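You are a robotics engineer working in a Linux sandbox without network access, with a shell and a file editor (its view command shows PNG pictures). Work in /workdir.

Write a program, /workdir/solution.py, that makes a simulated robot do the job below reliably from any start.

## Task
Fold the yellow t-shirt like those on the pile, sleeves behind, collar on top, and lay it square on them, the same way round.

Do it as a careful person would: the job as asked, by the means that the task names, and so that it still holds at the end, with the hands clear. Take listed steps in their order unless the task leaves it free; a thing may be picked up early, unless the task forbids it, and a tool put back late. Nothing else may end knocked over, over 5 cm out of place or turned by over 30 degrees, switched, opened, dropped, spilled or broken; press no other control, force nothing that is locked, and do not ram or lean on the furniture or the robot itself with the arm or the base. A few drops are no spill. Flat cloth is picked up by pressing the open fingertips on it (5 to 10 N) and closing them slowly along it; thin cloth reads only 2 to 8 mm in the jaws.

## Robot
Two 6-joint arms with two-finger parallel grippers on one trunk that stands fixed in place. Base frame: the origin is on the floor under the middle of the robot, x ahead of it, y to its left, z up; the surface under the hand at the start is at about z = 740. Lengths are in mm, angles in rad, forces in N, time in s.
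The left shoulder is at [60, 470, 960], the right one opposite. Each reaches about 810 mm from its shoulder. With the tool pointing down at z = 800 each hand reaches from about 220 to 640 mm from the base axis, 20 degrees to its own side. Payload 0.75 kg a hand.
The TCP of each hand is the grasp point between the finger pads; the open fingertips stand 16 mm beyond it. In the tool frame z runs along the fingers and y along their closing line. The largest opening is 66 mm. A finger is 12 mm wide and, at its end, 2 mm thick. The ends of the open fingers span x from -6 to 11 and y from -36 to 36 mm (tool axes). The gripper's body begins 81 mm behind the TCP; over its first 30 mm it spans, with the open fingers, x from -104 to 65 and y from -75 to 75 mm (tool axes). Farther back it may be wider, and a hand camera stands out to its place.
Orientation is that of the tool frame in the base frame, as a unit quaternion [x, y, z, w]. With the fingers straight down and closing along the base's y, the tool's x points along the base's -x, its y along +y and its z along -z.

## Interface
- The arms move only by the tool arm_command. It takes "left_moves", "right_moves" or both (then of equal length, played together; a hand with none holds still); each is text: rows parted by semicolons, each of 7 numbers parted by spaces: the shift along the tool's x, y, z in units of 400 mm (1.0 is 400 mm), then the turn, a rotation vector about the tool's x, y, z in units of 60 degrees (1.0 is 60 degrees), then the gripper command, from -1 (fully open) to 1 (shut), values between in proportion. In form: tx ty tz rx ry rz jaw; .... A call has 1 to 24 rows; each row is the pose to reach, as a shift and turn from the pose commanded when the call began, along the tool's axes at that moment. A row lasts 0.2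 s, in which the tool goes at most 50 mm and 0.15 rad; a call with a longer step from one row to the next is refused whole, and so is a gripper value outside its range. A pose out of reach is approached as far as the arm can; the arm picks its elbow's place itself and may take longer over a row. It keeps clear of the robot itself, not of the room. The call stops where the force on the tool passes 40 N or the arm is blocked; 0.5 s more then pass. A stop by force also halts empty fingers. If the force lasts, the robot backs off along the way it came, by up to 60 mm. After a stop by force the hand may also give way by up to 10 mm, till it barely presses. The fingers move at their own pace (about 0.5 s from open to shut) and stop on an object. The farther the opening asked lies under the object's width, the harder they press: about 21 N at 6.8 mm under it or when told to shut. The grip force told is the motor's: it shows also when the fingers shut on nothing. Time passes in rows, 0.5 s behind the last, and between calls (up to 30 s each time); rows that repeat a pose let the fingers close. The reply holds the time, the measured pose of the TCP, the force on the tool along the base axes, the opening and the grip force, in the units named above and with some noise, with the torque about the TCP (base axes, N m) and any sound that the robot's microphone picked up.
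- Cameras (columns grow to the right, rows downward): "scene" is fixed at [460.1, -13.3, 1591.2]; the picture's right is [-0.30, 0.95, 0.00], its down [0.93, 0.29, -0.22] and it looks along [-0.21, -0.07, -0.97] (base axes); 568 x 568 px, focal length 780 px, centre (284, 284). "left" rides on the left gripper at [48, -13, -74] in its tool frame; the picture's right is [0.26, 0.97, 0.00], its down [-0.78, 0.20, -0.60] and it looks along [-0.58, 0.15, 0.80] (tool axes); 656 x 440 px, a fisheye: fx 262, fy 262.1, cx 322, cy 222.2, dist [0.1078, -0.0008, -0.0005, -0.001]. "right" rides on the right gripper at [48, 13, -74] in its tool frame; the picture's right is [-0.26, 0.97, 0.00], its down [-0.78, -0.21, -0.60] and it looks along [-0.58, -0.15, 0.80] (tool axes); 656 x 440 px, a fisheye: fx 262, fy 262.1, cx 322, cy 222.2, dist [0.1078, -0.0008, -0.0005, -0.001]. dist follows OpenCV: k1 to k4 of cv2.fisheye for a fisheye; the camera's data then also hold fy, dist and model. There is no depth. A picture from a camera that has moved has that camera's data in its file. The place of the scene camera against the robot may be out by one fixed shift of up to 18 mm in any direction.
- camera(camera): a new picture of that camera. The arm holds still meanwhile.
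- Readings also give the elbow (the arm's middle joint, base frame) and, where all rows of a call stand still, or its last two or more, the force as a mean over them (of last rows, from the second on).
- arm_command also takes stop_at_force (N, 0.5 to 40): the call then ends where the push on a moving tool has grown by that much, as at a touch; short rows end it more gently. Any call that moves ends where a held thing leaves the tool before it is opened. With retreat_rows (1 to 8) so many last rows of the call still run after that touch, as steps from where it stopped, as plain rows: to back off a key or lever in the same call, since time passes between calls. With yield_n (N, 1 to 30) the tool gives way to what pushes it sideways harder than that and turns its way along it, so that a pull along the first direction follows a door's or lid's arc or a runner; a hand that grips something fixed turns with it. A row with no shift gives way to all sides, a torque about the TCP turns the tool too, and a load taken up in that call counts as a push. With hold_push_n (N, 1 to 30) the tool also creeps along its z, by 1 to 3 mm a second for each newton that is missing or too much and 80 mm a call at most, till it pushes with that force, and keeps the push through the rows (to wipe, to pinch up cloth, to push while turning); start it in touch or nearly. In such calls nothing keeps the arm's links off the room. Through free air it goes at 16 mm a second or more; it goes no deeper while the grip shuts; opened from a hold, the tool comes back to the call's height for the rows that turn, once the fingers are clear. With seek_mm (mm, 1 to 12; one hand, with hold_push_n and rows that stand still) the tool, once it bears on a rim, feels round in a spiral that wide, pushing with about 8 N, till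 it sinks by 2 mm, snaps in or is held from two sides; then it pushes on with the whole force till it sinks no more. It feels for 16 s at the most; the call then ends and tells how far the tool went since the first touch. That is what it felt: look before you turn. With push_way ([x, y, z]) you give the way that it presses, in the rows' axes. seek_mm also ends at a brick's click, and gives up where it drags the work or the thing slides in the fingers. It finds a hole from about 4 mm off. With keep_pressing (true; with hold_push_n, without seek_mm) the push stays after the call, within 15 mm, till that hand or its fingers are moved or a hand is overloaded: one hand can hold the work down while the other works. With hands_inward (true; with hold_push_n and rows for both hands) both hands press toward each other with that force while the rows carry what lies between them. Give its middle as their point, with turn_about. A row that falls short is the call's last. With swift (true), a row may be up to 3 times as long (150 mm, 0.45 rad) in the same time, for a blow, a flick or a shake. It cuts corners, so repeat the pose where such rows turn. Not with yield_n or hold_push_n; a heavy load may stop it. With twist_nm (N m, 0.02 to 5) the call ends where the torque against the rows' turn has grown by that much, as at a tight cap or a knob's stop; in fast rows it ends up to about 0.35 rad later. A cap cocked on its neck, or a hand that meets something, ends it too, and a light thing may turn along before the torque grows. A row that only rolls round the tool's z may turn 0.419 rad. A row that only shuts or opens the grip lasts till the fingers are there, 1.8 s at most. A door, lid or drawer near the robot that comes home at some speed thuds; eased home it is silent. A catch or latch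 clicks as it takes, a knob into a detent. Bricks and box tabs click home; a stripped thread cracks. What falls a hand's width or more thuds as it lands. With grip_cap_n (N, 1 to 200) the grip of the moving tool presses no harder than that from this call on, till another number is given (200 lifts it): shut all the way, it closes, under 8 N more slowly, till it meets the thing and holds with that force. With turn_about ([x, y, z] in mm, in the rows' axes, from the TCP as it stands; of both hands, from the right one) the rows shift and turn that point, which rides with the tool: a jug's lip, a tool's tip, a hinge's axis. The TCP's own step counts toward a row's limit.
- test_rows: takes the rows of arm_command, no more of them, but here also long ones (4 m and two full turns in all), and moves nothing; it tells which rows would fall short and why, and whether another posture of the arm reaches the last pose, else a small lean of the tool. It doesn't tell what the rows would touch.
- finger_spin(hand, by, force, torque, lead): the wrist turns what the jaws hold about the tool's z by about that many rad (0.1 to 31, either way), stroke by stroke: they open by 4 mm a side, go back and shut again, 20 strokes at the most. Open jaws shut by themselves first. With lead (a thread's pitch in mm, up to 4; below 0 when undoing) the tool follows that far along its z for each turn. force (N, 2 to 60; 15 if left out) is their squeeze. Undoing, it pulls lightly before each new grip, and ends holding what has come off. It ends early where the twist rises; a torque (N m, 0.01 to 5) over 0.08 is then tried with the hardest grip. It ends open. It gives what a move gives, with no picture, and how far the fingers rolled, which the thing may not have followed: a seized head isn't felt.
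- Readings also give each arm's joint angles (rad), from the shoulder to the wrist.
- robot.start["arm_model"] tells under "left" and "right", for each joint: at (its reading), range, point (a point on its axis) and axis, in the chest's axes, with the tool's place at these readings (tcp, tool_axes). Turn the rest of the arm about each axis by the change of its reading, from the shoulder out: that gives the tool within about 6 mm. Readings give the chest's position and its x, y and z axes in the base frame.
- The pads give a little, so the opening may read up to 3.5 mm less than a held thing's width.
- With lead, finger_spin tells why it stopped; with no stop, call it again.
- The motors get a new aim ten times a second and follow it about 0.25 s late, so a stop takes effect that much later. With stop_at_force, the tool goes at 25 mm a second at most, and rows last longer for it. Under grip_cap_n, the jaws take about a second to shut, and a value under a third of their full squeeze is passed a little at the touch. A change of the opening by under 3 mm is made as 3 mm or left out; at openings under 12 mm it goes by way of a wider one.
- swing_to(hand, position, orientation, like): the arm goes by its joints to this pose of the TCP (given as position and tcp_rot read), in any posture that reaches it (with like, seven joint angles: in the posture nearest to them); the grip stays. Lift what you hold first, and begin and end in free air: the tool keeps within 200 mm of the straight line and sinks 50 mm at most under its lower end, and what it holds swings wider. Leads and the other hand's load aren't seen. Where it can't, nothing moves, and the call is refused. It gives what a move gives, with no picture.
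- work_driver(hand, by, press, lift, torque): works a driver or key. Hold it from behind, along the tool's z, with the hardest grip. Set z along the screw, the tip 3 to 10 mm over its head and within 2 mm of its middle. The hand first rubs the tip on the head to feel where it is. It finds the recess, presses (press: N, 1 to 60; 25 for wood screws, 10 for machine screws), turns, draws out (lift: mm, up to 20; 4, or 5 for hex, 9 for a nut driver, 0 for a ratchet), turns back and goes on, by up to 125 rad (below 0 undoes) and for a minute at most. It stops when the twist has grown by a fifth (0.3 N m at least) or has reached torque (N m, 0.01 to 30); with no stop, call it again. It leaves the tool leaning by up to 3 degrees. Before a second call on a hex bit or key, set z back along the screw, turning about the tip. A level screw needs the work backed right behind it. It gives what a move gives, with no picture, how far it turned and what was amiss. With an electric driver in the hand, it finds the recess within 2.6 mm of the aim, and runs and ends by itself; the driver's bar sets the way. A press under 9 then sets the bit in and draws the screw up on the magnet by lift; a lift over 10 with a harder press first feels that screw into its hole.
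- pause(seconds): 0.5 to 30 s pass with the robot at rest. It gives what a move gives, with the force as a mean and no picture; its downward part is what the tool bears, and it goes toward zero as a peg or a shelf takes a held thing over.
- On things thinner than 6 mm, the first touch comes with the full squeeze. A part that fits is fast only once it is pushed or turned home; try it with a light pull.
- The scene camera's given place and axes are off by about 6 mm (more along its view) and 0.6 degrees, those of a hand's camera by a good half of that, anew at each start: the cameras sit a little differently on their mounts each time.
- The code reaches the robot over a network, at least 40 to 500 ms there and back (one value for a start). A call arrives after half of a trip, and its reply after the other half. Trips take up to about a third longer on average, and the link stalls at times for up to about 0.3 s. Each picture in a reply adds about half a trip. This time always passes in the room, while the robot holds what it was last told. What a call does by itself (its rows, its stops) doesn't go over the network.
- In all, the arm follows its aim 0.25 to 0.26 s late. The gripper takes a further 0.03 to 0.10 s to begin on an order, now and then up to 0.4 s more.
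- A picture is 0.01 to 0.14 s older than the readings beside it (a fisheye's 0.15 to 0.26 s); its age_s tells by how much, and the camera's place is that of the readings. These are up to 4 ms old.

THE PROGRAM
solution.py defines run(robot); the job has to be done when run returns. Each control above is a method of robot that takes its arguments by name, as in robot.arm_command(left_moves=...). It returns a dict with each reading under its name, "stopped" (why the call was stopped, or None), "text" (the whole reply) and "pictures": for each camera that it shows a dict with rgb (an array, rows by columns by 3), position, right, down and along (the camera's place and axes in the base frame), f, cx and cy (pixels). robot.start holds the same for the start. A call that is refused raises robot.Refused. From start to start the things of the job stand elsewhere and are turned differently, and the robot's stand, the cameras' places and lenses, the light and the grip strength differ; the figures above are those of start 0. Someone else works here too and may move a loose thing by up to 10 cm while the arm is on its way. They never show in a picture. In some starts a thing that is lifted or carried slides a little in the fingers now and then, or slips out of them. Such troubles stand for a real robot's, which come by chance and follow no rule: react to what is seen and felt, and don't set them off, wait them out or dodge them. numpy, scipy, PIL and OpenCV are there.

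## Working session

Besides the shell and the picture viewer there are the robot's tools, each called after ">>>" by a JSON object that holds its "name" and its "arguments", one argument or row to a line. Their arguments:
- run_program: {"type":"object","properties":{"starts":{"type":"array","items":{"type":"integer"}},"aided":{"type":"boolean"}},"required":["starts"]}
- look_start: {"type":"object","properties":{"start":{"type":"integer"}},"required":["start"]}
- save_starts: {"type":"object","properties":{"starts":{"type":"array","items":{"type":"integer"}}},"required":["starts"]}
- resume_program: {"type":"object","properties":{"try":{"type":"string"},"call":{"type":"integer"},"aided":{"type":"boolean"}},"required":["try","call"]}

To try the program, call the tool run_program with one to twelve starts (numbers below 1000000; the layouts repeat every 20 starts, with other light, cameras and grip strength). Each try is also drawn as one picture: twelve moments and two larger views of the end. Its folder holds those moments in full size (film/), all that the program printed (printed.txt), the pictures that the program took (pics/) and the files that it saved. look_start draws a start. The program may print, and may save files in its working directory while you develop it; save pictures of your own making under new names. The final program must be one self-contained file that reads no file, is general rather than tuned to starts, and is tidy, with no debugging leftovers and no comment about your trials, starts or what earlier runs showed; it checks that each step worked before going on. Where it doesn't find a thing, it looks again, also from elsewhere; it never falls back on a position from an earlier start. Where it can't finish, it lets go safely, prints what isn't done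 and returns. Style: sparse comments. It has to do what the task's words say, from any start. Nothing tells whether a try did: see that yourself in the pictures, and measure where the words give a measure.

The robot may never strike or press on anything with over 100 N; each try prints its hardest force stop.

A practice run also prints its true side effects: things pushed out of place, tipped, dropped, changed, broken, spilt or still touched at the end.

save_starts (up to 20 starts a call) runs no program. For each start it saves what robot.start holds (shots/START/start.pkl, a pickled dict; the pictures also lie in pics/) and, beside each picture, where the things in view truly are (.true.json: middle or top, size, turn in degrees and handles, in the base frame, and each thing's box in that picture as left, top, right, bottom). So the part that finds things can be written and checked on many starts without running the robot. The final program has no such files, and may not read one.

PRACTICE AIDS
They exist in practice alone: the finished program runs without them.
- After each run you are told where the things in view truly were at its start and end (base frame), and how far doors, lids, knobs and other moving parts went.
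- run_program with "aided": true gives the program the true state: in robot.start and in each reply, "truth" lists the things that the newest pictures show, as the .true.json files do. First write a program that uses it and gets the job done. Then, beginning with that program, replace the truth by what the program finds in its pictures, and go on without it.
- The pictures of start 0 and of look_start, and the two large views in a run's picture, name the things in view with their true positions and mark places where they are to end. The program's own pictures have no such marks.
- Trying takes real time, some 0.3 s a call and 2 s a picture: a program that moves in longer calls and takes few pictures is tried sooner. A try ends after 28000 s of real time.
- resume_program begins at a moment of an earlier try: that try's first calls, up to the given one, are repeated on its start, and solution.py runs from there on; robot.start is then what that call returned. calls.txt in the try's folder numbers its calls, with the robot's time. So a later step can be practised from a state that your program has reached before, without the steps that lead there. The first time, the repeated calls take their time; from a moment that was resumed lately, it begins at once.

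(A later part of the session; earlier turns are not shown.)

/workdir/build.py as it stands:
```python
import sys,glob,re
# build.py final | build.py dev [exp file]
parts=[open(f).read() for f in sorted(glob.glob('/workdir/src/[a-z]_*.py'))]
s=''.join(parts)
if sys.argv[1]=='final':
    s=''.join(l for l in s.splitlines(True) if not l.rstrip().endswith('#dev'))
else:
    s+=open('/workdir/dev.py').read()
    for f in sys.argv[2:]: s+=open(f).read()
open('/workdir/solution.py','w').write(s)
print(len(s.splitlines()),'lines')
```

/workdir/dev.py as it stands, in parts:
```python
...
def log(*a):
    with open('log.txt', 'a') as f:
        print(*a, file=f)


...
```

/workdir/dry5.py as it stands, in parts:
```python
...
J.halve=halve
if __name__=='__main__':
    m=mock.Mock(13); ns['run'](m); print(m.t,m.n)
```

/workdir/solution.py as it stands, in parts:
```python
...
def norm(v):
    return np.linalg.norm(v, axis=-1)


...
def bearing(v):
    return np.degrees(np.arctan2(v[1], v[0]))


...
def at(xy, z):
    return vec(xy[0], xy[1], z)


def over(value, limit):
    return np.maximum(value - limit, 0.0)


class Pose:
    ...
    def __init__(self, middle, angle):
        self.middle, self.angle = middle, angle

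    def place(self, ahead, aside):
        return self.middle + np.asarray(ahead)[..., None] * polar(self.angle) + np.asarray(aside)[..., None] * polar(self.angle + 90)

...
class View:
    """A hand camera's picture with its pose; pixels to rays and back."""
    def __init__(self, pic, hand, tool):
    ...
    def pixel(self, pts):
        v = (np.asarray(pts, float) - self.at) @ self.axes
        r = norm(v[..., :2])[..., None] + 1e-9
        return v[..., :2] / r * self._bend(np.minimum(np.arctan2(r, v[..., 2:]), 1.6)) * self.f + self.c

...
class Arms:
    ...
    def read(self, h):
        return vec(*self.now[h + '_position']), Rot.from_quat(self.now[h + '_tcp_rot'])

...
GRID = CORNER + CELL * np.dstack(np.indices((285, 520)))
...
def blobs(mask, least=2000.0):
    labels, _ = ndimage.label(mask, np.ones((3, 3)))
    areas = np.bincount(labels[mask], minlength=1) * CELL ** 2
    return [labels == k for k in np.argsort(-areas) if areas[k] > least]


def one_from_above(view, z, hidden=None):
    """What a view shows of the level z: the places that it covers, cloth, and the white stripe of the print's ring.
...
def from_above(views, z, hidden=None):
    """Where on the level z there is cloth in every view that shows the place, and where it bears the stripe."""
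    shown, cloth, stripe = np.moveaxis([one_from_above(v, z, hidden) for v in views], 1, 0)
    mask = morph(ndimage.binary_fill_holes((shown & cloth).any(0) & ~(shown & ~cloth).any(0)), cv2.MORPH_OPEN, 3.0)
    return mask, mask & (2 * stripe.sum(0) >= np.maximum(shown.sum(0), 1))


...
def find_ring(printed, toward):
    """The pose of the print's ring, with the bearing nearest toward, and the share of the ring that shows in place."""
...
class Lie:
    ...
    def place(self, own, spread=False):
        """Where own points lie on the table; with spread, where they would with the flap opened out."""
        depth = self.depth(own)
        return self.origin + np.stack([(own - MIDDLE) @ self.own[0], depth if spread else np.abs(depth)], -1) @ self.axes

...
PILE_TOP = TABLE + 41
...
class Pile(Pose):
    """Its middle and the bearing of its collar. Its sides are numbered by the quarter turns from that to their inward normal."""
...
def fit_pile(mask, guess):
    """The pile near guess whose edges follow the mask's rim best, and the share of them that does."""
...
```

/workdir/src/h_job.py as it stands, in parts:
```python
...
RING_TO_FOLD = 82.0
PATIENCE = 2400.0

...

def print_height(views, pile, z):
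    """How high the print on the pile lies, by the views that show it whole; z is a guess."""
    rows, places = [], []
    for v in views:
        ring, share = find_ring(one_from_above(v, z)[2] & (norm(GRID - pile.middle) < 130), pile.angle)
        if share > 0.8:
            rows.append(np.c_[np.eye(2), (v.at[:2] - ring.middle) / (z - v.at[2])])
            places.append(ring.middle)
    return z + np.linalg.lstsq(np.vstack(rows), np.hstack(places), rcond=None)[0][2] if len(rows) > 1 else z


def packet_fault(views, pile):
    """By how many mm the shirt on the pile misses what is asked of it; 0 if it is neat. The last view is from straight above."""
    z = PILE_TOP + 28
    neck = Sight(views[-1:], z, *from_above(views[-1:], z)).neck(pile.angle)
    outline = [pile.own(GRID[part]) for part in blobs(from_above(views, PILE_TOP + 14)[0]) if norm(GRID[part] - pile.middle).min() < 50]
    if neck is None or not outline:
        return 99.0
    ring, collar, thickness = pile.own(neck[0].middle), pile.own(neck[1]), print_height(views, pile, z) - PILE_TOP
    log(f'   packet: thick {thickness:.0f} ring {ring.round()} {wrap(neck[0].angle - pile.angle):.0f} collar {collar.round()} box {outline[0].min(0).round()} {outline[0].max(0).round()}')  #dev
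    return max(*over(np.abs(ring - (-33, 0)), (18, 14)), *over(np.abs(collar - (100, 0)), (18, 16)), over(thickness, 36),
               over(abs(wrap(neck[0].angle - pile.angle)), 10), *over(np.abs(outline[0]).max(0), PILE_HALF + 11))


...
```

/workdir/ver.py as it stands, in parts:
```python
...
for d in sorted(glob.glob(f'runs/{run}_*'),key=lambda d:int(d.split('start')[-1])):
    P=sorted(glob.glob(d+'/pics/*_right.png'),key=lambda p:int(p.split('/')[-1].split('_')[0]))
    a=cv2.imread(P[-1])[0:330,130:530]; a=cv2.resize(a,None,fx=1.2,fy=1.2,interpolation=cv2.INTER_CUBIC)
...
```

View /workdir/v/m.png

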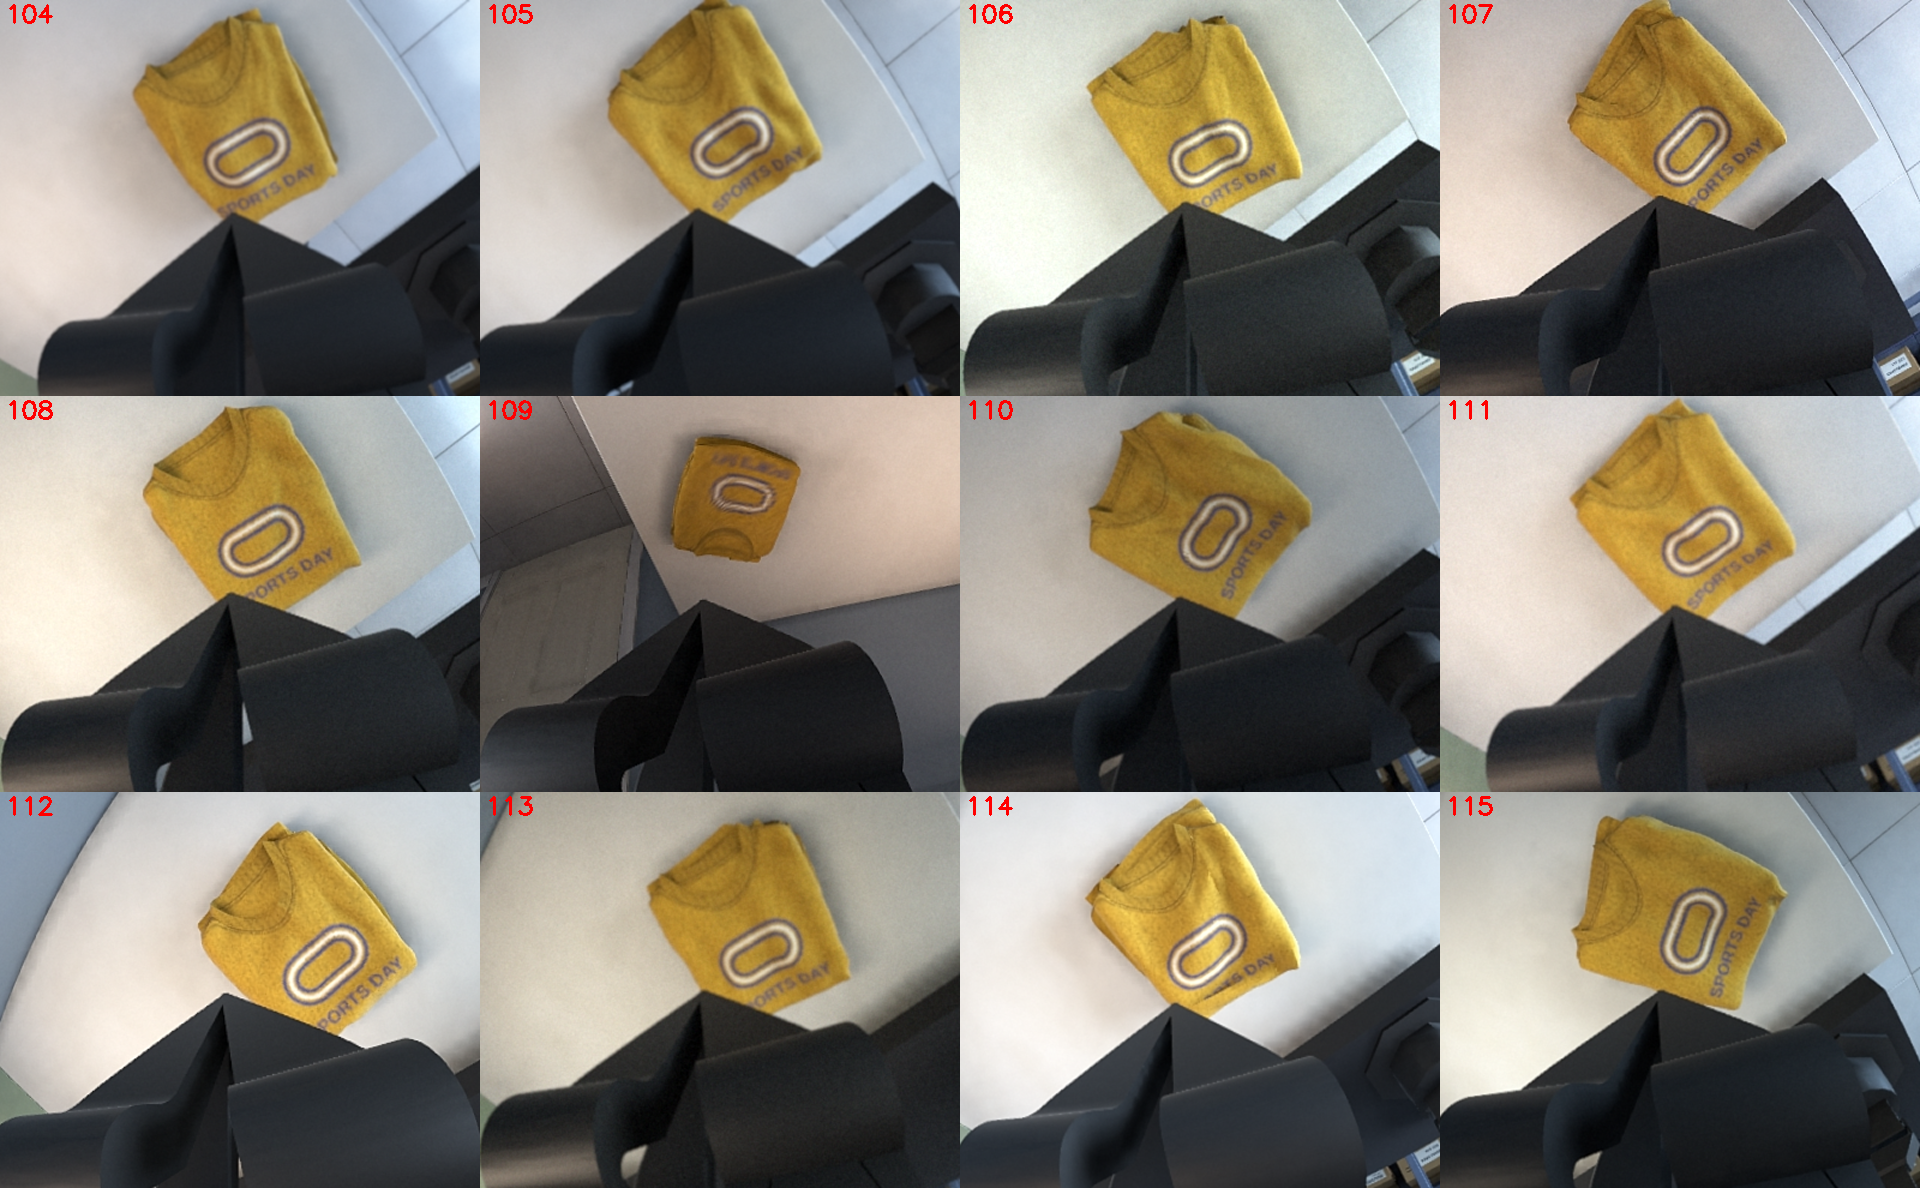

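```bash
cd /workdir && cat pstat.py | head -60; sed -n 122,200p solution.py; ls runs/059_start114/pics/*.png | sed 's/.*\///' | tail -64 | tr '\n' ' '; cat runs/059_start114/pics/345_right.json
```

```text
import sys,glob,re,numpy as np
rows=[]
for run in sys.argv[1:]:
  for d in sorted(glob.glob(f'runs/{run}_*')):
    L=[l for l in open(d+'/log.txt') if not l.startswith('     own')]
    def parse(l):
        o={}
        for m in re.finditer(r'\| ([lr]) \[([^\]]*)\] d\[([^\]]*)\] F\[([^\]]*)\] w([\d.]+)',l):
            o[m[1]]=[np.array(m[k].split(),float) for k in (2,3,4)]+[float(m[5])]
        return o
    for i,l in enumerate(L):
        if '] down |' in l or '] stop |' in l and '] down |' not in L[i-2]:
            a=parse(l); stop='] stop |' in l
            nxt=L[i+1] if i+1<len(L) else ''
            for h in 'lr':
                p,dd,F,w=a[h]
                if p[2]<775 and (w>20 or stop):
                    reach=np.hypot(p[0]-60,p[1]-(470 if h=='l' else -470))
                    res='DESC '+L[i-1][7:40] if stop else ('w%.1f Fz%d'%(parse(nxt)[h][3],parse(nxt)[h][2][2]) if 'pinched' in nxt else 'STOP '+nxt[7:40])
                    rows.append((reach,d[5:],h,p,dd,F,w,res))
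rows.sort(key=lambda r:r[0])
for r in rows:
    if 'w'!=r[7][0]: print(round(r[0]),*r[1:])
for lo,hi in ((200,400),(400,480),(480,560),(560,620),(620,670),(670,760)):
    R=[r for r in rows if lo<=r[0]<hi and r[7][0]=='w']
    if R:
        print(lo,hi,len(R),'z',np.percentile([r[3][2] for r in R],[10,50,90]).round(),'lag',np.percentile([r[4][2] for r in R],[10,50,90]).round(),'Fz',np.percentile([r[5][2] for r in R],[10,50,90]).round(),'|F|',np.percentile([np.linalg.norm(r[5]) for r in R],[10,50,90]).round(),'miss',sum(float(r[7].split()[0][1:])<1.7 for r in R))
print([ (round(r[0]),r[4][2],r[5][2],r[7]) for r in rows if r[7][0]=='w' and float(r[7].split()[0][1:])<2.4])
print('radial')
for lo,hi in ((200,400),(400,480),(480,560),(560,620),(620,670),(670,760)):
    R=[r for r in rows if lo<=r[0]<hi and r[7][0] in 'wS']
    A=[]
    for r in R:
        u=r[3][:2]-(60,470 if r[2]=='l' else -470); u/=np.linalg.norm(u)
        A.append((r[4][:2]@u,r[4][2],r[5][:2]@u,r[5][2]))
    A=np.array(A); c=np.linalg.lstsq(np.c_[A[:,:2]],A[:,2],rcond=None)[0]
    print(lo,hi,'d_rad',np.percentile(A[:,0],[10,50,90]).round(1),'F_rad',np.percentile(A[:,2],[10,50,90]).round(),'F_rad=',c.round(2),'null ratio',round(-c[1]/c[0],2))
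# ---------------------------------------------------------------- cameras

class View:
    """A hand camera's picture with its pose; pixels to rays and back."""

    def __init__(self, pic, hand, tool):
        self.rgb, self.hand = np.ascontiguousarray(pic['rgb']), hand
        self.read_at = np.array(pic['position'], float)
        self.read_axes = Rot.from_matrix(np.array([pic['right'], pic['down'], pic['along']], float).T).as_matrix()
        self.at, self.axes = self.read_at, self.read_axes
        self.f, self.c, self.dist = vec(pic['f'], pic['fy']), vec(pic['cx'], pic['cy']), pic['dist']
        self.tcp, self.jacobian = tool[0], jacobian(hand, *tool)
        self.cloth = yellow(self.rgb)
        self.clear = clear_of_fingers(self)
        red = cv2.GaussianBlur(self.rgb[..., 0], (0, 0), 1.0)
        dark = ndimage.binary_opening((red < 0.3 * np.percentile(red[self.clear], 85)) & ~self.cloth, iterations=2)
        self.shown = np.uint8(self.clear & ~ndimage.binary_dilation(dark, iterations=3))

    def correct(self, error):
        """error: six joint offsets, then the camera's turn and shift on its mount."""
        shift, turn = np.split(self.jacobian @ error[:6], 2)
        self.at = self.read_at + shift + np.cross(turn, self.read_at - self.tcp) + self.read_axes @ error[9:]
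        self.axes = cv2.Rodrigues(turn + self.read_axes @ error[6:9])[0] @ self.read_axes
        return self

    def _bend(self, t):
        return t * np.polyval([*self.dist[::-1], 1.0], t * t)

    def pixel(self, pts):
        v = (np.asarray(pts, float) - self.at) @ self.axes
        r = norm(v[..., :2])[..., None] + 1e-9
        return v[..., :2] / r * self._bend(np.minimum(np.arctan2(r, v[..., 2:]), 1.6)) * self.f + self.c

    def own_ray(self, px):
        u = (np.asarray(px, float) - self.c) / self.f
        r, grid = norm(u)[..., None] + 1e-9, np.linspace(0, 1.6, 400)
        t = np.interp(r, self._bend(grid), grid)
        return np.concatenate([u / r * np.sin(t), np.cos(t)], -1)

    def on_level(self, px, z):
        d = self.own_ray(px) @ self.axes.T
        return (self.at + d * (z - self.at[2]) / np.minimum(d[..., 2:], -1e-3))[..., :2]


def yellow(rgb):
    """Cloth pixels: far less blue than red and green."""
    c = cv2.GaussianBlur(rgb, (0, 0), 0.7).astype(np.float32)
    return (c[..., 2] < 0.62 * c[..., 1] - 3) & (c[..., 0] > 0.97 * c[..., 1]) & (c[..., 0] > 30)


def clear_of_fingers(view):
    """The part of the picture that the shut fingers and the lens's rim leave free."""
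    rows, cols = np.indices(view.rgb.shape[:2])
    across = (cols - view.c[0]) * SIDE[view.hand]
    highest = np.where(across < 0, 150 - 0.2 * across, 150 + 0.5 * across)
    lowest = np.where(across < 0, 185 - 0.4 * across, 175 + 0.75 * across)
    red = cv2.GaussianBlur(view.rgb[..., 0], (0, 0), 1.0)
    dark = (red < 0.33 * np.percentile(red[:150, 150:-150], 85)) & (rows > highest) & ~view.cloth
    hidden = np.maximum.accumulate(ndimage.binary_opening(dark, iterations=2) | (rows > lowest), 0)
    return ~ndimage.binary_dilation(hidden, iterations=5) & (np.hypot(cols - view.c[0], rows - view.c[1]) < 312)


def sample(img, px):
    return ndimage.map_coordinates(img, np.moveaxis(px[..., ::-1], -1, 0), order=1, mode='nearest')


def table_edges(view):
    """Pixels on the near, far, left and right edge of the table top, by side (0 to 3)."""
    free = view.clear & ~ndimage.binary_dilation(view.cloth, iterations=6)
    lg = np.log(cv2.GaussianBlur(view.rgb.astype(np.float32), (0, 0), 1.1) + 10.0)
    spot = view.on_level(np.dstack(np.indices(free.shape)[::-1])[::4, ::4], TABLE)
    middle = free[::4, ::4] & (np.abs(spot[..., 0] - 500) < 250) & (np.abs(spot[..., 1]) < 400)
    if middle.sum() < 30:
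        return {}
    grey = lg @ np.float32([0.75, 0.25, 0.0])
    gx, gy = cv2.Sobel(grey, -1, 1, 0) / 8, cv2.Sobel(grey, -1, 0, 1) / 8
    r, c = np.nonzero((cv2.Canny(np.int16(gx * 4000), np.int16(gy * 4000), 60, 100, L2gradient=True) > 0) & free)
    px, d = np.stack([c, r], 1).astype(float), np.stack([gx[r, c], gy[r, c]], 1)
    d /= norm(d)[:, None]
151_left.png 152_right.png 154_left.png 155_right.png 164_right.png 166_right.png 178_right.png 180_right.png 197_left.png 198_right.png 200_left.png 201_right.png 209_right.png 211_right.png 225_left.png 226_right.png 228_left.png 229_right.png 241_left.png 242_right.png 244_left.png 245_right.png 259_left.png 260_right.png 262_left.png 263_right.png 265_left.png 266_right.png 268_left.png 269_right.png 274_left.png 275_right.png 277_left.png 278_right.png 282_left.png 283_right.png 285_left.png 286_right.png 291_left.png 292_right.png 294_left.png 295_right.png 297_left.png 298_right.png 300_left.png 301_right.png 312_left.png 313_right.png 315_left.png 316_right.png 318_right.png 324_left.png 325_right.png 327_left.png 328_right.png 332_left.png 333_right.png 335_left.png 336_right.png 338_left.png 339_right.png 342_left.png 343_right.png 345_right.png {"position": [530.3, -377.3, 1213.5], "right": [-0.6904, -0.7234, -0.0012], "down": [-0.5894, 0.5615, 0.5808], "along": [-0.4195, 0.4017, -0.8141], "f": 262.0, "cx": 322.0, "cy": 222.2, "fy": 262.1, "dist": [0.1078, -0.0008, -0.0005, -0.001], "model": "fisheye", "age_s": 0.196}
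```

```bash
cd /workdir && python - <<'E'
import cv2,numpy as np,glob
d='runs/059_start114'
P=sorted(glob.glob(d+'/pics/*_left.png'))[-22:-6]
ims=[]
for p in P:
    a=cv2.imread(p)[0:260,60:560]; cv2.putText(a,p.split('/')[-1],(5,22),0,0.8,(0,0,255),2); ims.append(a)
cv2.imwrite('v/c114.png',np.vstack([np.hstack(ims[i:i+4]) for i in range(0,16,4)]))
E
```

```text
(no output)
```

View /workdir/v/c114.png

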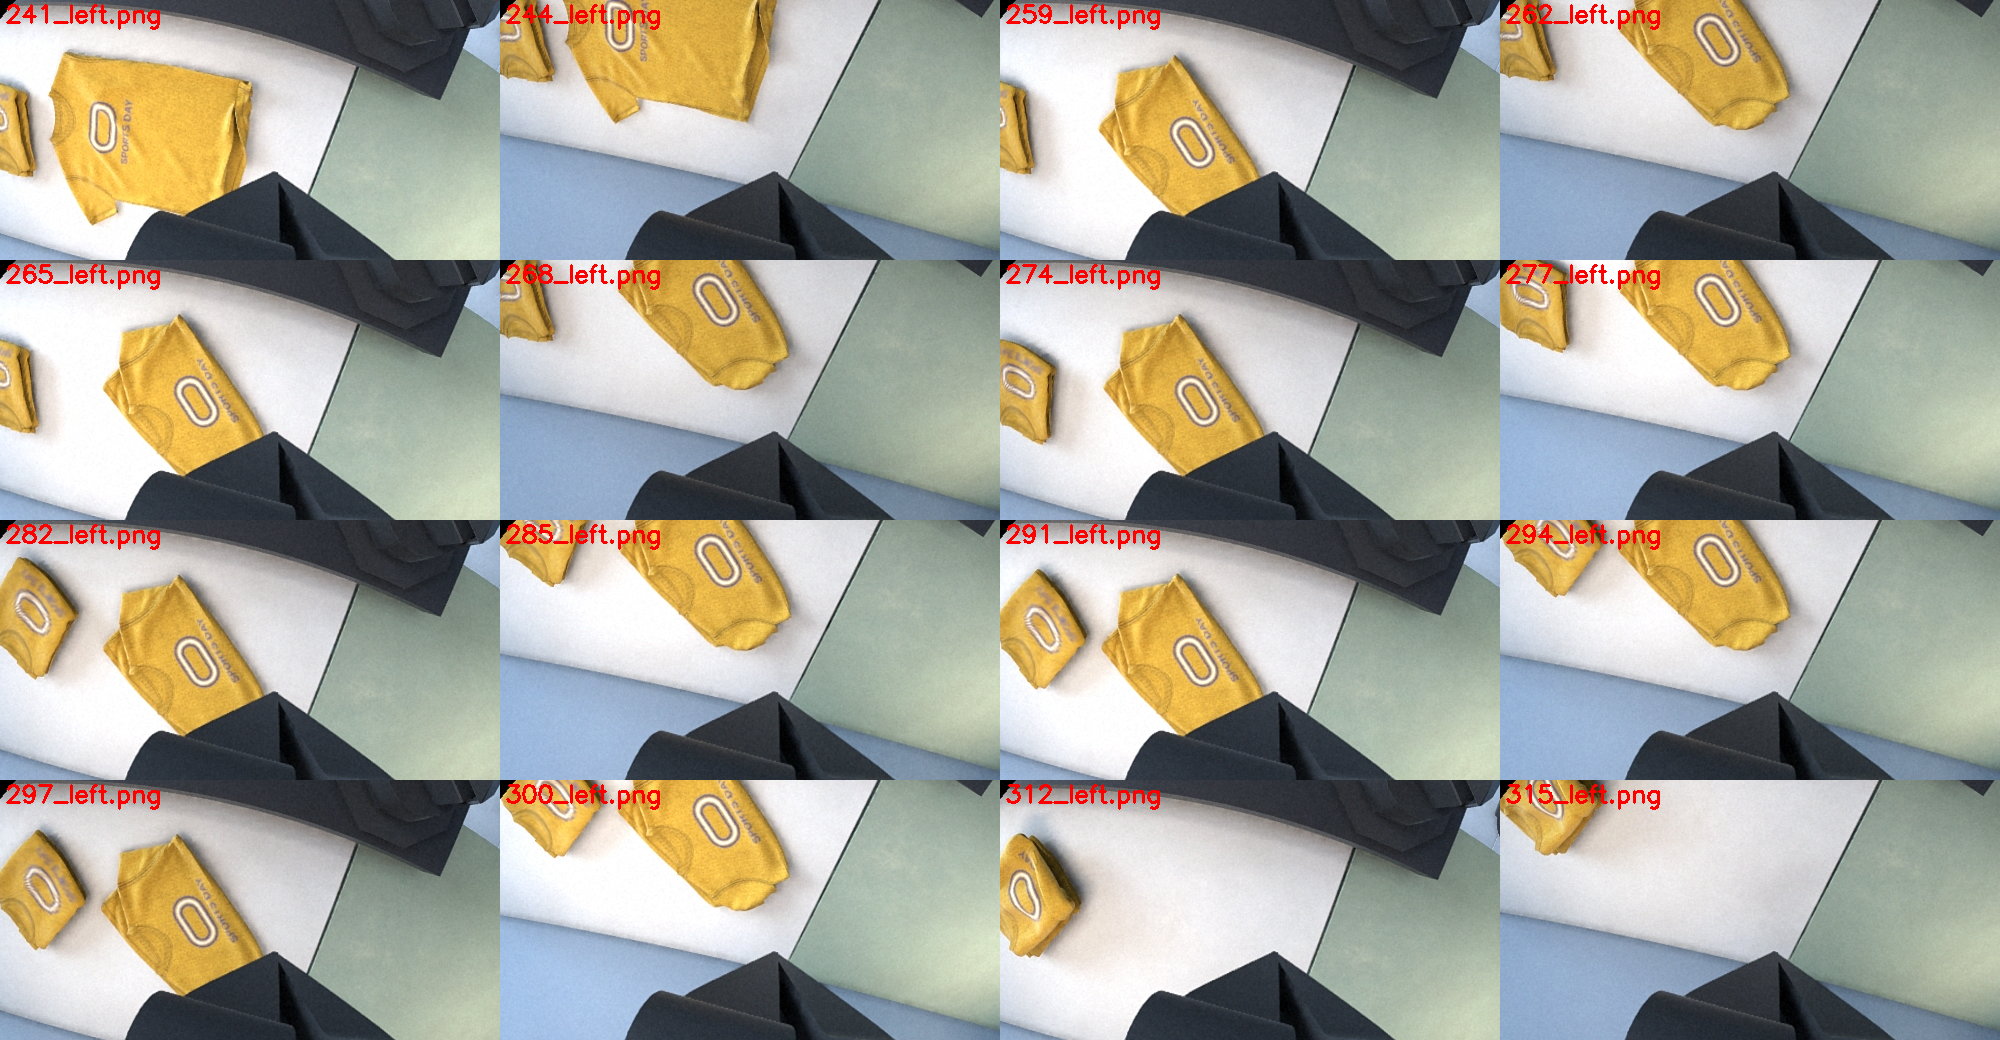

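```bash
cd /workdir && cat > let.py <<'E'
import glob,json,cv2,sys,pickle,numpy as np
from multiprocessing import Pool
from PIL import Image
import solution as S
from solution import *
def load(p):
    j=json.load(open(p[:-4]+'.json')); j['rgb']=np.array(Image.open(p).convert('RGB'))
    v=View.__new__(View); hand='right' if 'right' in p else 'left'
    S.jacobian=lambda *a:None
    View.__init__(v,j,hand,(None,)); return v
def job(a):
    d,ps=a; out=[]
    z=PILE_TOP+28
    top=load(ps[-1]); mask,printed=from_above([top],z)
    big=blobs(mask,20000)
    if not big: return None
    c=min(big,key=lambda b:norm(GRID[b].mean(0)-top.at[:2])); mid=GRID[c].mean(0)
    if (printed&c).sum()<80: return None
    toward=bearing(mid-GRID[printed&c].mean(0))
    for p in ps:
        v=load(p)
        ring,share=find_ring(one_from_above(v,z)[2]&(norm(GRID-mid)<130),toward)
        if share>0.8:
            spots=ring.place(*np.meshgrid(np.arange(-85.,-25,2),np.arange(-90.,91,2),indexing='ij'))
            px=np.float32(v.pixel(np.dstack([spots,np.full(spots.shape[:2],z)])))
            out.append((p,cv2.remap(v.rgb,px,None,cv2.INTER_LINEAR),cv2.remap(v.shown,px,None,cv2.INTER_NEAREST)))
    return d,out
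if __name__=='__main__':
    J=[]
    for d in sorted(glob.glob('runs/05[6-9]_*')):
        P=sorted(glob.glob(d+'/pics/*_right.png'),key=lambda p:int(p.split('/')[-1].split('_')[0]))
        for i,p in enumerate(P):
            j=json.load(open(p[:-4]+'.json'))
            if np.abs(np.array(j['down'])-(-0.589,0.56,0.58)).max()<0.06 and abs(j['position'][2]-1213)<25: J.append((d,P[i-2:i+1]))
    print(len(J))
    R=[r for r in Pool(2).map(job,J) if r]
    pickle.dump(R,open('v/let.pkl','wb'))
    tiles=[]
    for d,o in R:
        t=np.zeros((62,182*2,3),np.uint8)
        for k,(p,im,sh) in enumerate(o[-2:]): t[2:,182*k:182*k+182]=cv2.resize(im*sh[...,None],None,fx=2,fy=2)[::-1,::-1,::-1]
        cv2.putText(t,d.split('start')[1]+' n%d'%len(o),(2,16),0,0.5,(0,0,255),2); tiles.append(t)
    while len(tiles)%5: tiles.append(tiles[0]*0)
    cv2.imwrite('v/let.png',np.vstack([np.hstack(tiles[i:i+5]) for i in range(0,len(tiles),5)]))
E
time python let.py
```

```text
49
real	0m15.754s
user	0m24.057s
sys	0m0.579s
```

View /workdir/v/let.png

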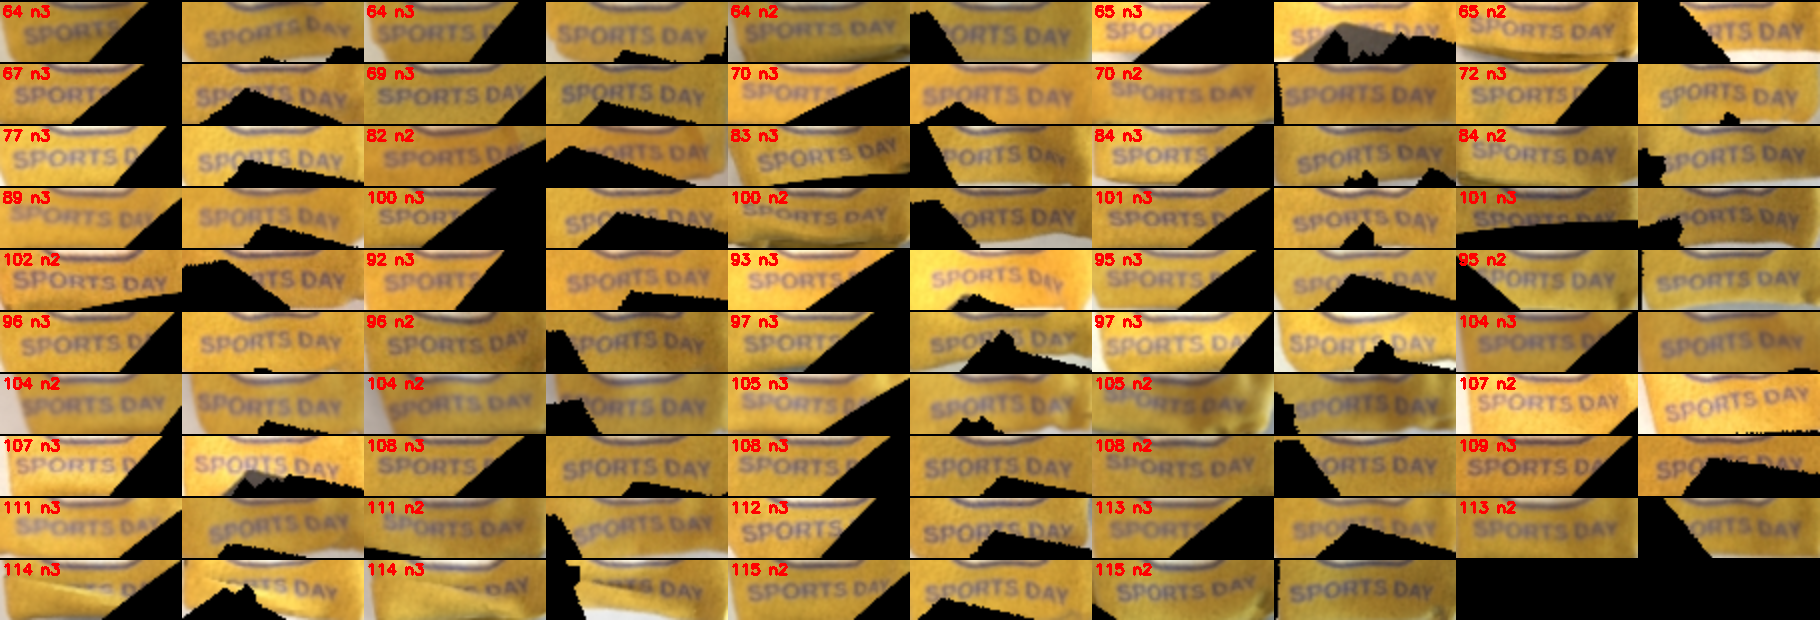

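```bash
cd /workdir && cat > let2.py <<'E'
import pickle,numpy as np
R=pickle.load(open('v/let.pkl','rb'))
np.set_printoptions(precision=2,suppress=True,linewidth=160)
for d,o in R:
    res=[]
    for p,im,sh in o:
        im=im[3:-3,15:75].astype(float); sh=sh[3:-3,15:75]
        tint=np.where(sh>0,np.log((im[...,2]+10)/(im[...,0]+10)),np.nan).reshape(len(im),3,-1).mean(2)
        ridge=tint[6:-6]-np.maximum(tint[:-12],tint[12:])
        res.append(np.where(np.isnan(ridge).mean(0)>0.25,np.nan,np.nan_to_num(ridge).max(0)))
    res=np.array(res); best=np.fmax.reduce(res,0)
    print(d[5:],best,'ratio %.2f'%(np.nanmin(best)/np.nanmax(best)), res.ravel())
E
python let2.py
```

```text
056_start64 [0.48 0.53 0.5 ] ratio 0.91 [0.48 0.53 0.47  nan  nan 0.5  0.44 0.44 0.46]
056_start64 [0.49 0.44 0.58] ratio 0.76 [0.49 0.44 0.58  nan 0.43 0.56 0.45 0.37 0.52]
056_start64 [0.52 0.52 0.51] ratio 0.98 [0.52 0.52 0.51 0.49 0.29  nan]
056_start65 [0.52 0.44 0.45] ratio 0.85 [0.52 0.44 0.45  nan  nan  nan  nan  nan  nan]
056_start65 [0.55 0.47 0.54] ratio 0.86 [0.55 0.47 0.54 0.43  nan  nan]
056_start67 [0.5  0.52 0.6 ] ratio 0.83 [0.5  0.52 0.6   nan  nan 0.6   nan  nan  nan]
056_start69 [0.5  0.49 0.6 ] ratio 0.83 [0.44 0.49 0.57  nan 0.47 0.6  0.5   nan  nan]
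056_start70 [0.55 0.49 0.57] ratio 0.87 [0.55 0.49 0.57  nan  nan 0.55 0.45 0.35  nan]
056_start70 [0.48 0.49 0.55] ratio 0.87 [0.48 0.49 0.54 0.47 0.43 0.55]
056_start72 [0.54 0.49 0.59] ratio 0.82 [0.54 0.49 0.55  nan  nan 0.59 0.49 0.38 0.54]
056_start77 [0.45 0.55 0.59] ratio 0.77 [0.45 0.55 0.59  nan 0.53 0.56  nan  nan  nan]
057_start82 [0.5  0.54 0.59] ratio 0.85 [ nan 0.54 0.59 0.5   nan  nan]
057_start83 [0.49 0.55 0.5 ] ratio 0.89 [0.48 0.54 0.5  0.47 0.55 0.5  0.49 0.44  nan]
057_start84 [0.5  0.53 0.56] ratio 0.90 [0.5  0.53 0.54  nan  nan 0.56 0.5   nan 0.51]
057_start84 [0.49 0.49 0.55] ratio 0.89 [0.49 0.49 0.55 0.48 0.48 0.51]
057_start89 [0.45 0.49 0.56] ratio 0.79 [0.45 0.49 0.56  nan 0.46 0.56  nan  nan 0.56]
058_start100 [0.53 0.52 0.67] ratio 0.78 [0.53 0.52 0.66  nan  nan 0.67  nan  nan  nan]
058_start100 [0.54 0.53 0.56] ratio 0.95 [0.54 0.53 0.56 0.36 0.51  nan]
058_start101 [0.53 0.55 0.62] ratio 0.85 [0.48 0.55 0.62  nan 0.55 0.61 0.53  nan 0.57]
058_start101 [0.51 0.56 0.61] ratio 0.84 [0.49 0.56 0.61  nan  nan  nan 0.51 0.55  nan]
058_start102 [0.47 0.6  0.56] ratio 0.78 [ nan 0.6  0.56 0.47  nan  nan]
058_start92 [0.51 0.51 0.55] ratio 0.92 [0.51 0.51 0.55  nan  nan 0.51  nan  nan 0.52]
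058_start93 [0.37 0.54 0.54] ratio 0.68 [0.3  0.54 0.52  nan  nan 0.54 0.37 0.5   nan]
058_start95 [0.49 0.47 0.53] ratio 0.88 [0.49 0.47 0.52  nan  nan 0.53  nan  nan  nan]
058_start95 [0.54 0.49 0.56] ratio 0.86 [0.54 0.46  nan 0.51 0.49 0.56]
058_start96 [0.53 0.57 0.57] ratio 0.93 [0.46 0.57 0.5   nan 0.54 0.51 0.53 0.41 0.57]
058_start96 [0.44 0.57 0.48] ratio 0.77 [0.42 0.57 0.48 0.44 0.42  nan]
058_start97 [0.48 0.5  0.6 ] ratio 0.81 [0.48 0.5  0.58  nan  nan 0.6   nan  nan  nan]
058_start97 [0.52 0.48 0.58] ratio 0.83 [0.52 0.48 0.58  nan 0.45 0.57  nan  nan 0.51]
059_start104 [0.49 0.52 0.54] ratio 0.90 [0.45 0.52 0.53  nan 0.51 0.54 0.49 0.4  0.49]
059_start104 [0.52 0.45 0.53] ratio 0.85 [0.52 0.45 0.53 0.46  nan 0.5 ]
059_start104 [0.5  0.49 0.49] ratio 0.96 [0.48 0.49 0.49 0.5  0.43  nan]
059_start105 [0.54 0.49 0.54] ratio 0.90 [0.54 0.49 0.53  nan  nan 0.54 0.48  nan  nan]
059_start105 [0.52 0.46 0.54] ratio 0.86 [0.52 0.4  0.41 0.44 0.46 0.54]
059_start107 [0.47 0.44 0.41] ratio 0.86 [0.46 0.44 0.41 0.47 0.36 0.3 ]
059_start107 [0.44 0.44 0.5 ] ratio 0.88 [0.44 0.43 0.5   nan 0.44 0.5   nan  nan  nan]
059_start108 [0.5  0.5  0.59] ratio 0.84 [0.5  0.5  0.59  nan  nan 0.56 0.48  nan 0.51]
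059_start108 [0.46 0.44 0.57] ratio 0.77 [0.46 0.44 0.57  nan  nan 0.57  nan  nan 0.57]
059_start108 [0.49 0.48 0.48] ratio 0.99 [0.45 0.45 0.48 0.49 0.48  nan]
059_start109 [0.52 0.51 0.62] ratio 0.83 [0.52 0.51 0.61  nan 0.5  0.62  nan  nan  nan]
059_start111 [0.51 0.5  0.57] ratio 0.87 [0.45 0.5  0.56  nan 0.48 0.57 0.51 0.48  nan]
059_start111 [0.51 0.49 0.51] ratio 0.97 [0.5  0.49 0.51 0.51 0.47 0.43]
059_start112 [0.5  0.48 0.56] ratio 0.86 [0.5  0.48 0.55  nan  nan 0.54  nan  nan 0.56]
059_start113 [0.49 0.52 0.57] ratio 0.85 [0.49 0.52 0.56  nan  nan 0.57  nan  nan  nan]
059_start113 [0.47 0.49 0.55] ratio 0.86 [0.46 0.49 0.55 0.47 0.46  nan]
059_start114 [0.54 0.54 0.16] ratio 0.30 [0.48 0.54 0.16  nan 0.54 0.15 0.54  nan  nan]
059_start114 [ 0.56  0.33 -0.01] ratio -0.01 [ 0.37  0.23 -0.01  0.42  0.23 -0.01  0.56  0.33   nan]
059_start115 [0.51 0.55 0.56] ratio 0.92 [ nan 0.55 0.56 0.51  nan  nan]
059_start115 [0.49 0.54 0.59] ratio 0.83 [0.46 0.54 0.51 0.49 0.54 0.59]
```

```bash
cd /workdir && python - <<'E'
p='src/h_job.py'; s=open(p).read()
a=s.index('def print_height('); b=s.index('def packet_fault(')
s=s[:a]+'''def rings_on(views, pile, z):
    """The views that show the ring on the pile whole, each with the ring's pose on the level z."""
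    found = [(v, *find_ring(one_from_above(v, z)[2] & (norm(GRID - pile.middle) < 130), pile.angle)) for v in views]
    return [(v, ring) for v, ring, share in found if share > 0.8]


def print_height(rings, z):
    """How high the print lies, by where the views put it on the level z."""
    if len(rings) < 2:
        return z
    rows = [np.c_[np.eye(2), (v.at[:2] - ring.middle) / (z - v.at[2])] for v, ring in rings]
    return z + np.linalg.lstsq(np.vstack(rows), np.hstack([ring.middle for _, ring in rings]), rcond=None)[0][2]


def lettering_covered(rings, z):
    """Whether a third of the blue lettering below the ring is missing, as under an edge that has turned over."""
    best = np.full(3, np.nan)
    for v, ring in rings:
        spots = ring.place(*np.meshgrid(np.arange(-79.0, -32, 2), np.arange(-60.0, 59, 2), indexing='ij'))
        px = np.float32(v.pixel(np.dstack([spots, np.full(spots.shape[:2], z)])))
        rgb, shown = cv2.remap(v.rgb, px, None, cv2.INTER_LINEAR) + 10.0, cv2.remap(v.shown, px, None, cv2.INTER_NEAREST)
        tint = np.where(shown, np.log(rgb[..., 2] / rgb[..., 0]), np.nan).reshape(len(px), 3, -1).mean(2)
        band = tint[6:-6] - np.maximum(tint[:-12], tint[12:])
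        best = np.fmax(best, np.where(np.isnan(band).mean(0) > 0.25, np.nan, np.nan_to_num(band).max(0)))
    return (best < 0.25).any()


'''+s[b:]
old='''    if neck is None or not outline:
        return 99.0
'''
assert old in s
s=s.replace(old,'''    rings = rings_on(views, pile, z)
    if neck is None or not outline or lettering_covered(rings, z):
        return 99.0
''')
assert 'print_height(views, pile, z) - PILE_TOP' in s
s=s.replace('print_height(views, pile, z) - PILE_TOP','print_height(rings, z) - PILE_TOP')
assert 'PATIENCE = 2400.0' in s
s=s.replace('PATIENCE = 2400.0','PATIENCE = 3600.0')
open(p,'w').write(s)
E
python build.py final && diff old/final059.py solution.py; cp solution.py old/final060.py; cp old/final059.py prev059.py
cat > let3.py <<'E'
import glob,json,numpy as np,warnings
warnings.simplefilter('error',RuntimeWarning)
from multiprocessing import Pool
import solution as S, prev059 as O
from solution import *
from let import load
def job(a):
    d,ps=a; views=[load(p) for p in ps]; z=PILE_TOP+28
    mask,printed=from_above(views[-1:],z); big=blobs(mask,20000)
    if not big: return d,None
    c=min(big,key=lambda b:norm(GRID[b].mean(0)-views[-1].at[:2])); mid=GRID[c].mean(0)
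    toward=bearing(mid-GRID[printed&c].mean(0)) if (printed&c).sum()>80 else -45.
    pile=fit_pile(from_above(views,PILE_TOP+10)[0],Pile(mid,toward))[0]
    return d,round(float(O.packet_fault(views,pile)),2),round(float(S.packet_fault(views,pile)),2),bool(lettering_covered(rings_on(views,pile,z),z))
if __name__=='__main__':
    J=[]
    for d in sorted(glob.glob('runs/05[6-9]_*')):
        P=sorted(glob.glob(d+'/pics/*.png'),key=lambda p:int(p.split('/')[-1].split('_')[0]))
        for i,p in enumerate(P):
            j=json.load(open(p[:-4]+'.json'))
            if 'right' in p and abs(j['down'][2]-0.58)<0.1 and j['down'][0]<-0.4 and j['down'][1]>0.4 and j['position'][2]>1180: J.append((d[5:],P[i-4:i+1]))
    R=Pool(2).map(job,J); print(len(R),'checks on',len({r[0] for r in R}),'tries')
    print('changed or covered:',[r for r in R if r[1] is None or r[1]!=r[2] or r[3]])
    print(lettering_covered([],800.), print_height([],800.))
E
time python let3.py; grep -n "def go\b\|def go(" -A12 solution.py | head -30; grep -n "^import\|^from" solution.py
```

```text
1353 lines
999c999
< PATIENCE = 2400.0
---
> PATIENCE = 3600.0
1105,1113c1105,1129
< def print_height(views, pile, z):
<     """How high the print on the pile lies, by the views that show it whole; z is a guess."""
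<     rows, places = [], []
<     for v in views:
<         ring, share = find_ring(one_from_above(v, z)[2] & (norm(GRID - pile.middle) < 130), pile.angle)
<         if share > 0.8:
<             rows.append(np.c_[np.eye(2), (v.at[:2] - ring.middle) / (z - v.at[2])])
<             places.append(ring.middle)
<     return z + np.linalg.lstsq(np.vstack(rows), np.hstack(places), rcond=None)[0][2] if len(rows) > 1 else z
---
> def rings_on(views, pile, z):
>     """The views that show the ring on the pile whole, each with the ring's pose on the level z."""
>     found = [(v, *find_ring(one_from_above(v, z)[2] & (norm(GRID - pile.middle) < 130), pile.angle)) for v in views]
>     return [(v, ring) for v, ring, share in found if share > 0.8]
> 
> 
> def print_height(rings, z):
>     """How high the print lies, by where the views put it on the level z."""
>     if len(rings) < 2:
>         return z
>     rows = [np.c_[np.eye(2), (v.at[:2] - ring.middle) / (z - v.at[2])] for v, ring in rings]
>     return z + np.linalg.lstsq(np.vstack(rows), np.hstack([ring.middle for _, ring in rings]), rcond=None)[0][2]
> 
> 
> def lettering_covered(rings, z):
>     """Whether a third of the blue lettering below the ring is missing, as under an edge that has turned over."""
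>     best = np.full(3, np.nan)
>     for v, ring in rings:
>         spots = ring.place(*np.meshgrid(np.arange(-79.0, -32, 2), np.arange(-60.0, 59, 2), indexing='ij'))
>         px = np.float32(v.pixel(np.dstack([spots, np.full(spots.shape[:2], z)])))
>         rgb, shown = cv2.remap(v.rgb, px, None, cv2.INTER_LINEAR) + 10.0, cv2.remap(v.shown, px, None, cv2.INTER_NEAREST)
>         tint = np.where(shown, np.log(rgb[..., 2] / rgb[..., 0]), np.nan).reshape(len(px), 3, -1).mean(2)
>         band = tint[6:-6] - np.maximum(tint[:-12], tint[12:])
>         best = np.fmax(best, np.where(np.isnan(band).mean(0) > 0.25, np.nan, np.nan_to_num(band).max(0)))
>     return (best < 0.25).any()
1121c1137,1138
<     if neck is None or not outline:
---
>     rings = rings_on(views, pile, z)
>     if neck is None or not outline or lettering_covered(rings, z):
1123c1140
<     ring, collar, thickness = pile.own(neck[0].middle), pile.own(neck[1]), print_height(views, pile, z) - PILE_TOP
---
>     ring, collar, thickness = pile.own(neck[0].middle), pile.own(neck[1]), print_height(rings, z) - PILE_TOP
72 checks on 35 tries
changed or covered: [('058_start99', 0.0, 99.0, True), ('059_start114', 0.42, 99.0, True), ('059_start114', 1.3, 99.0, True)]
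False 800.0
351:    def go(self, ways, step=45.0, rest=0):
352-        ways = {h: way if isinstance(way, list) else [way] for h, way in ways.items()}
353-        rows, wish = self.plan(ways, step)
354-        if not self.play(rows + rows[-1:] * rest):
355-            return False
356-        self.wish.update({h: wish[h][:2] for h in ways})
357-        return True
358-
359-    def must(self, ways, step=45.0, rest=0):
360-        """Like go; where an arm fell short it heads for the way's end once more."""
361-        if self.go(ways, step, rest):
362-            return
363-        ends = {h: [None] * 3 for h in ways}
2:from functools import lru_cache
4:import cv2
5:import numpy as np
6:from scipy import ndimage, optimize
7:from scipy.spatial.transform import Rotation as Rot
real	1m18.016s
user	2m29.474s
sys	0m2.661s
```

```bash
cd /workdir && python - <<'E'
import glob,json,cv2,numpy as np
from solution import *
from let import load
d='runs/058_start99'
P=sorted(glob.glob(d+'/pics/*.png'),key=lambda p:int(p.split('/')[-1].split('_')[0]))
ims=[]; np.set_printoptions(precision=2,suppress=True,linewidth=160)
for i,p in enumerate(P):
    j=json.load(open(p[:-4]+'.json'))
    if 'right' in p and abs(j['down'][2]-0.58)<0.1 and j['down'][0]<-0.4 and j['down'][1]>0.4 and j['position'][2]>1180:
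        ps=P[i-4:i+1]; views=[load(q) for q in ps]; z=PILE_TOP+28
        mask,printed=from_above(views[-1:],z); c=min(blobs(mask,20000),key=lambda b:norm(GRID[b].mean(0)-views[-1].at[:2])); mid=GRID[c].mean(0)
        pile=fit_pile(from_above(views,PILE_TOP+10)[0],Pile(mid,bearing(mid-GRID[printed&c].mean(0))))[0]
        rings=rings_on(views,pile,z); print(ps,lettering_covered(rings,z))
        for v,ring in rings:
            spots = ring.place(*np.meshgrid(np.arange(-79.0, -32, 2), np.arange(-60.0, 59, 2), indexing='ij'))
            px = np.float32(v.pixel(np.dstack([spots, np.full(spots.shape[:2], z)])))
            rgb, shown = cv2.remap(v.rgb, px, None, cv2.INTER_LINEAR) + 10.0, cv2.remap(v.shown, px, None, cv2.INTER_NEAREST)
            tint = np.where(shown, np.log(rgb[..., 2] / rgb[..., 0]), np.nan).reshape(len(px), 3, -1).mean(2)
            band = tint[6:-6] - np.maximum(tint[:-12], tint[12:])
            print(views.index(v),np.isnan(band).mean(0),np.nan_to_num(band).max(0))
        ims.append(np.hstack([cv2.imread(q)[:300,130:580] for q in (ps[1],ps[3],ps[4])]))
cv2.imwrite('v/c99.png',np.vstack(ims))
E
```

```text
['runs/058_start99/pics/192_left.png', 'runs/058_start99/pics/193_right.png', 'runs/058_start99/pics/195_left.png', 'runs/058_start99/pics/196_right.png', 'runs/058_start99/pics/198_right.png'] True
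0 [0. 0. 0.] [0.42 0.29 0.14]
3 [1.  1.  0.5] [0.   0.   0.63]
4 [0.33 1.   1.  ] [0.47 0.   0.  ]
['runs/058_start99/pics/219_left.png', 'runs/058_start99/pics/220_right.png', 'runs/058_start99/pics/222_left.png', 'runs/058_start99/pics/223_right.png', 'runs/058_start99/pics/225_right.png'] False
3 [0. 0. 0.] [0.49 0.46 0.47]
4 [0. 0. 1.] [0.52 0.46 0.  ]
```

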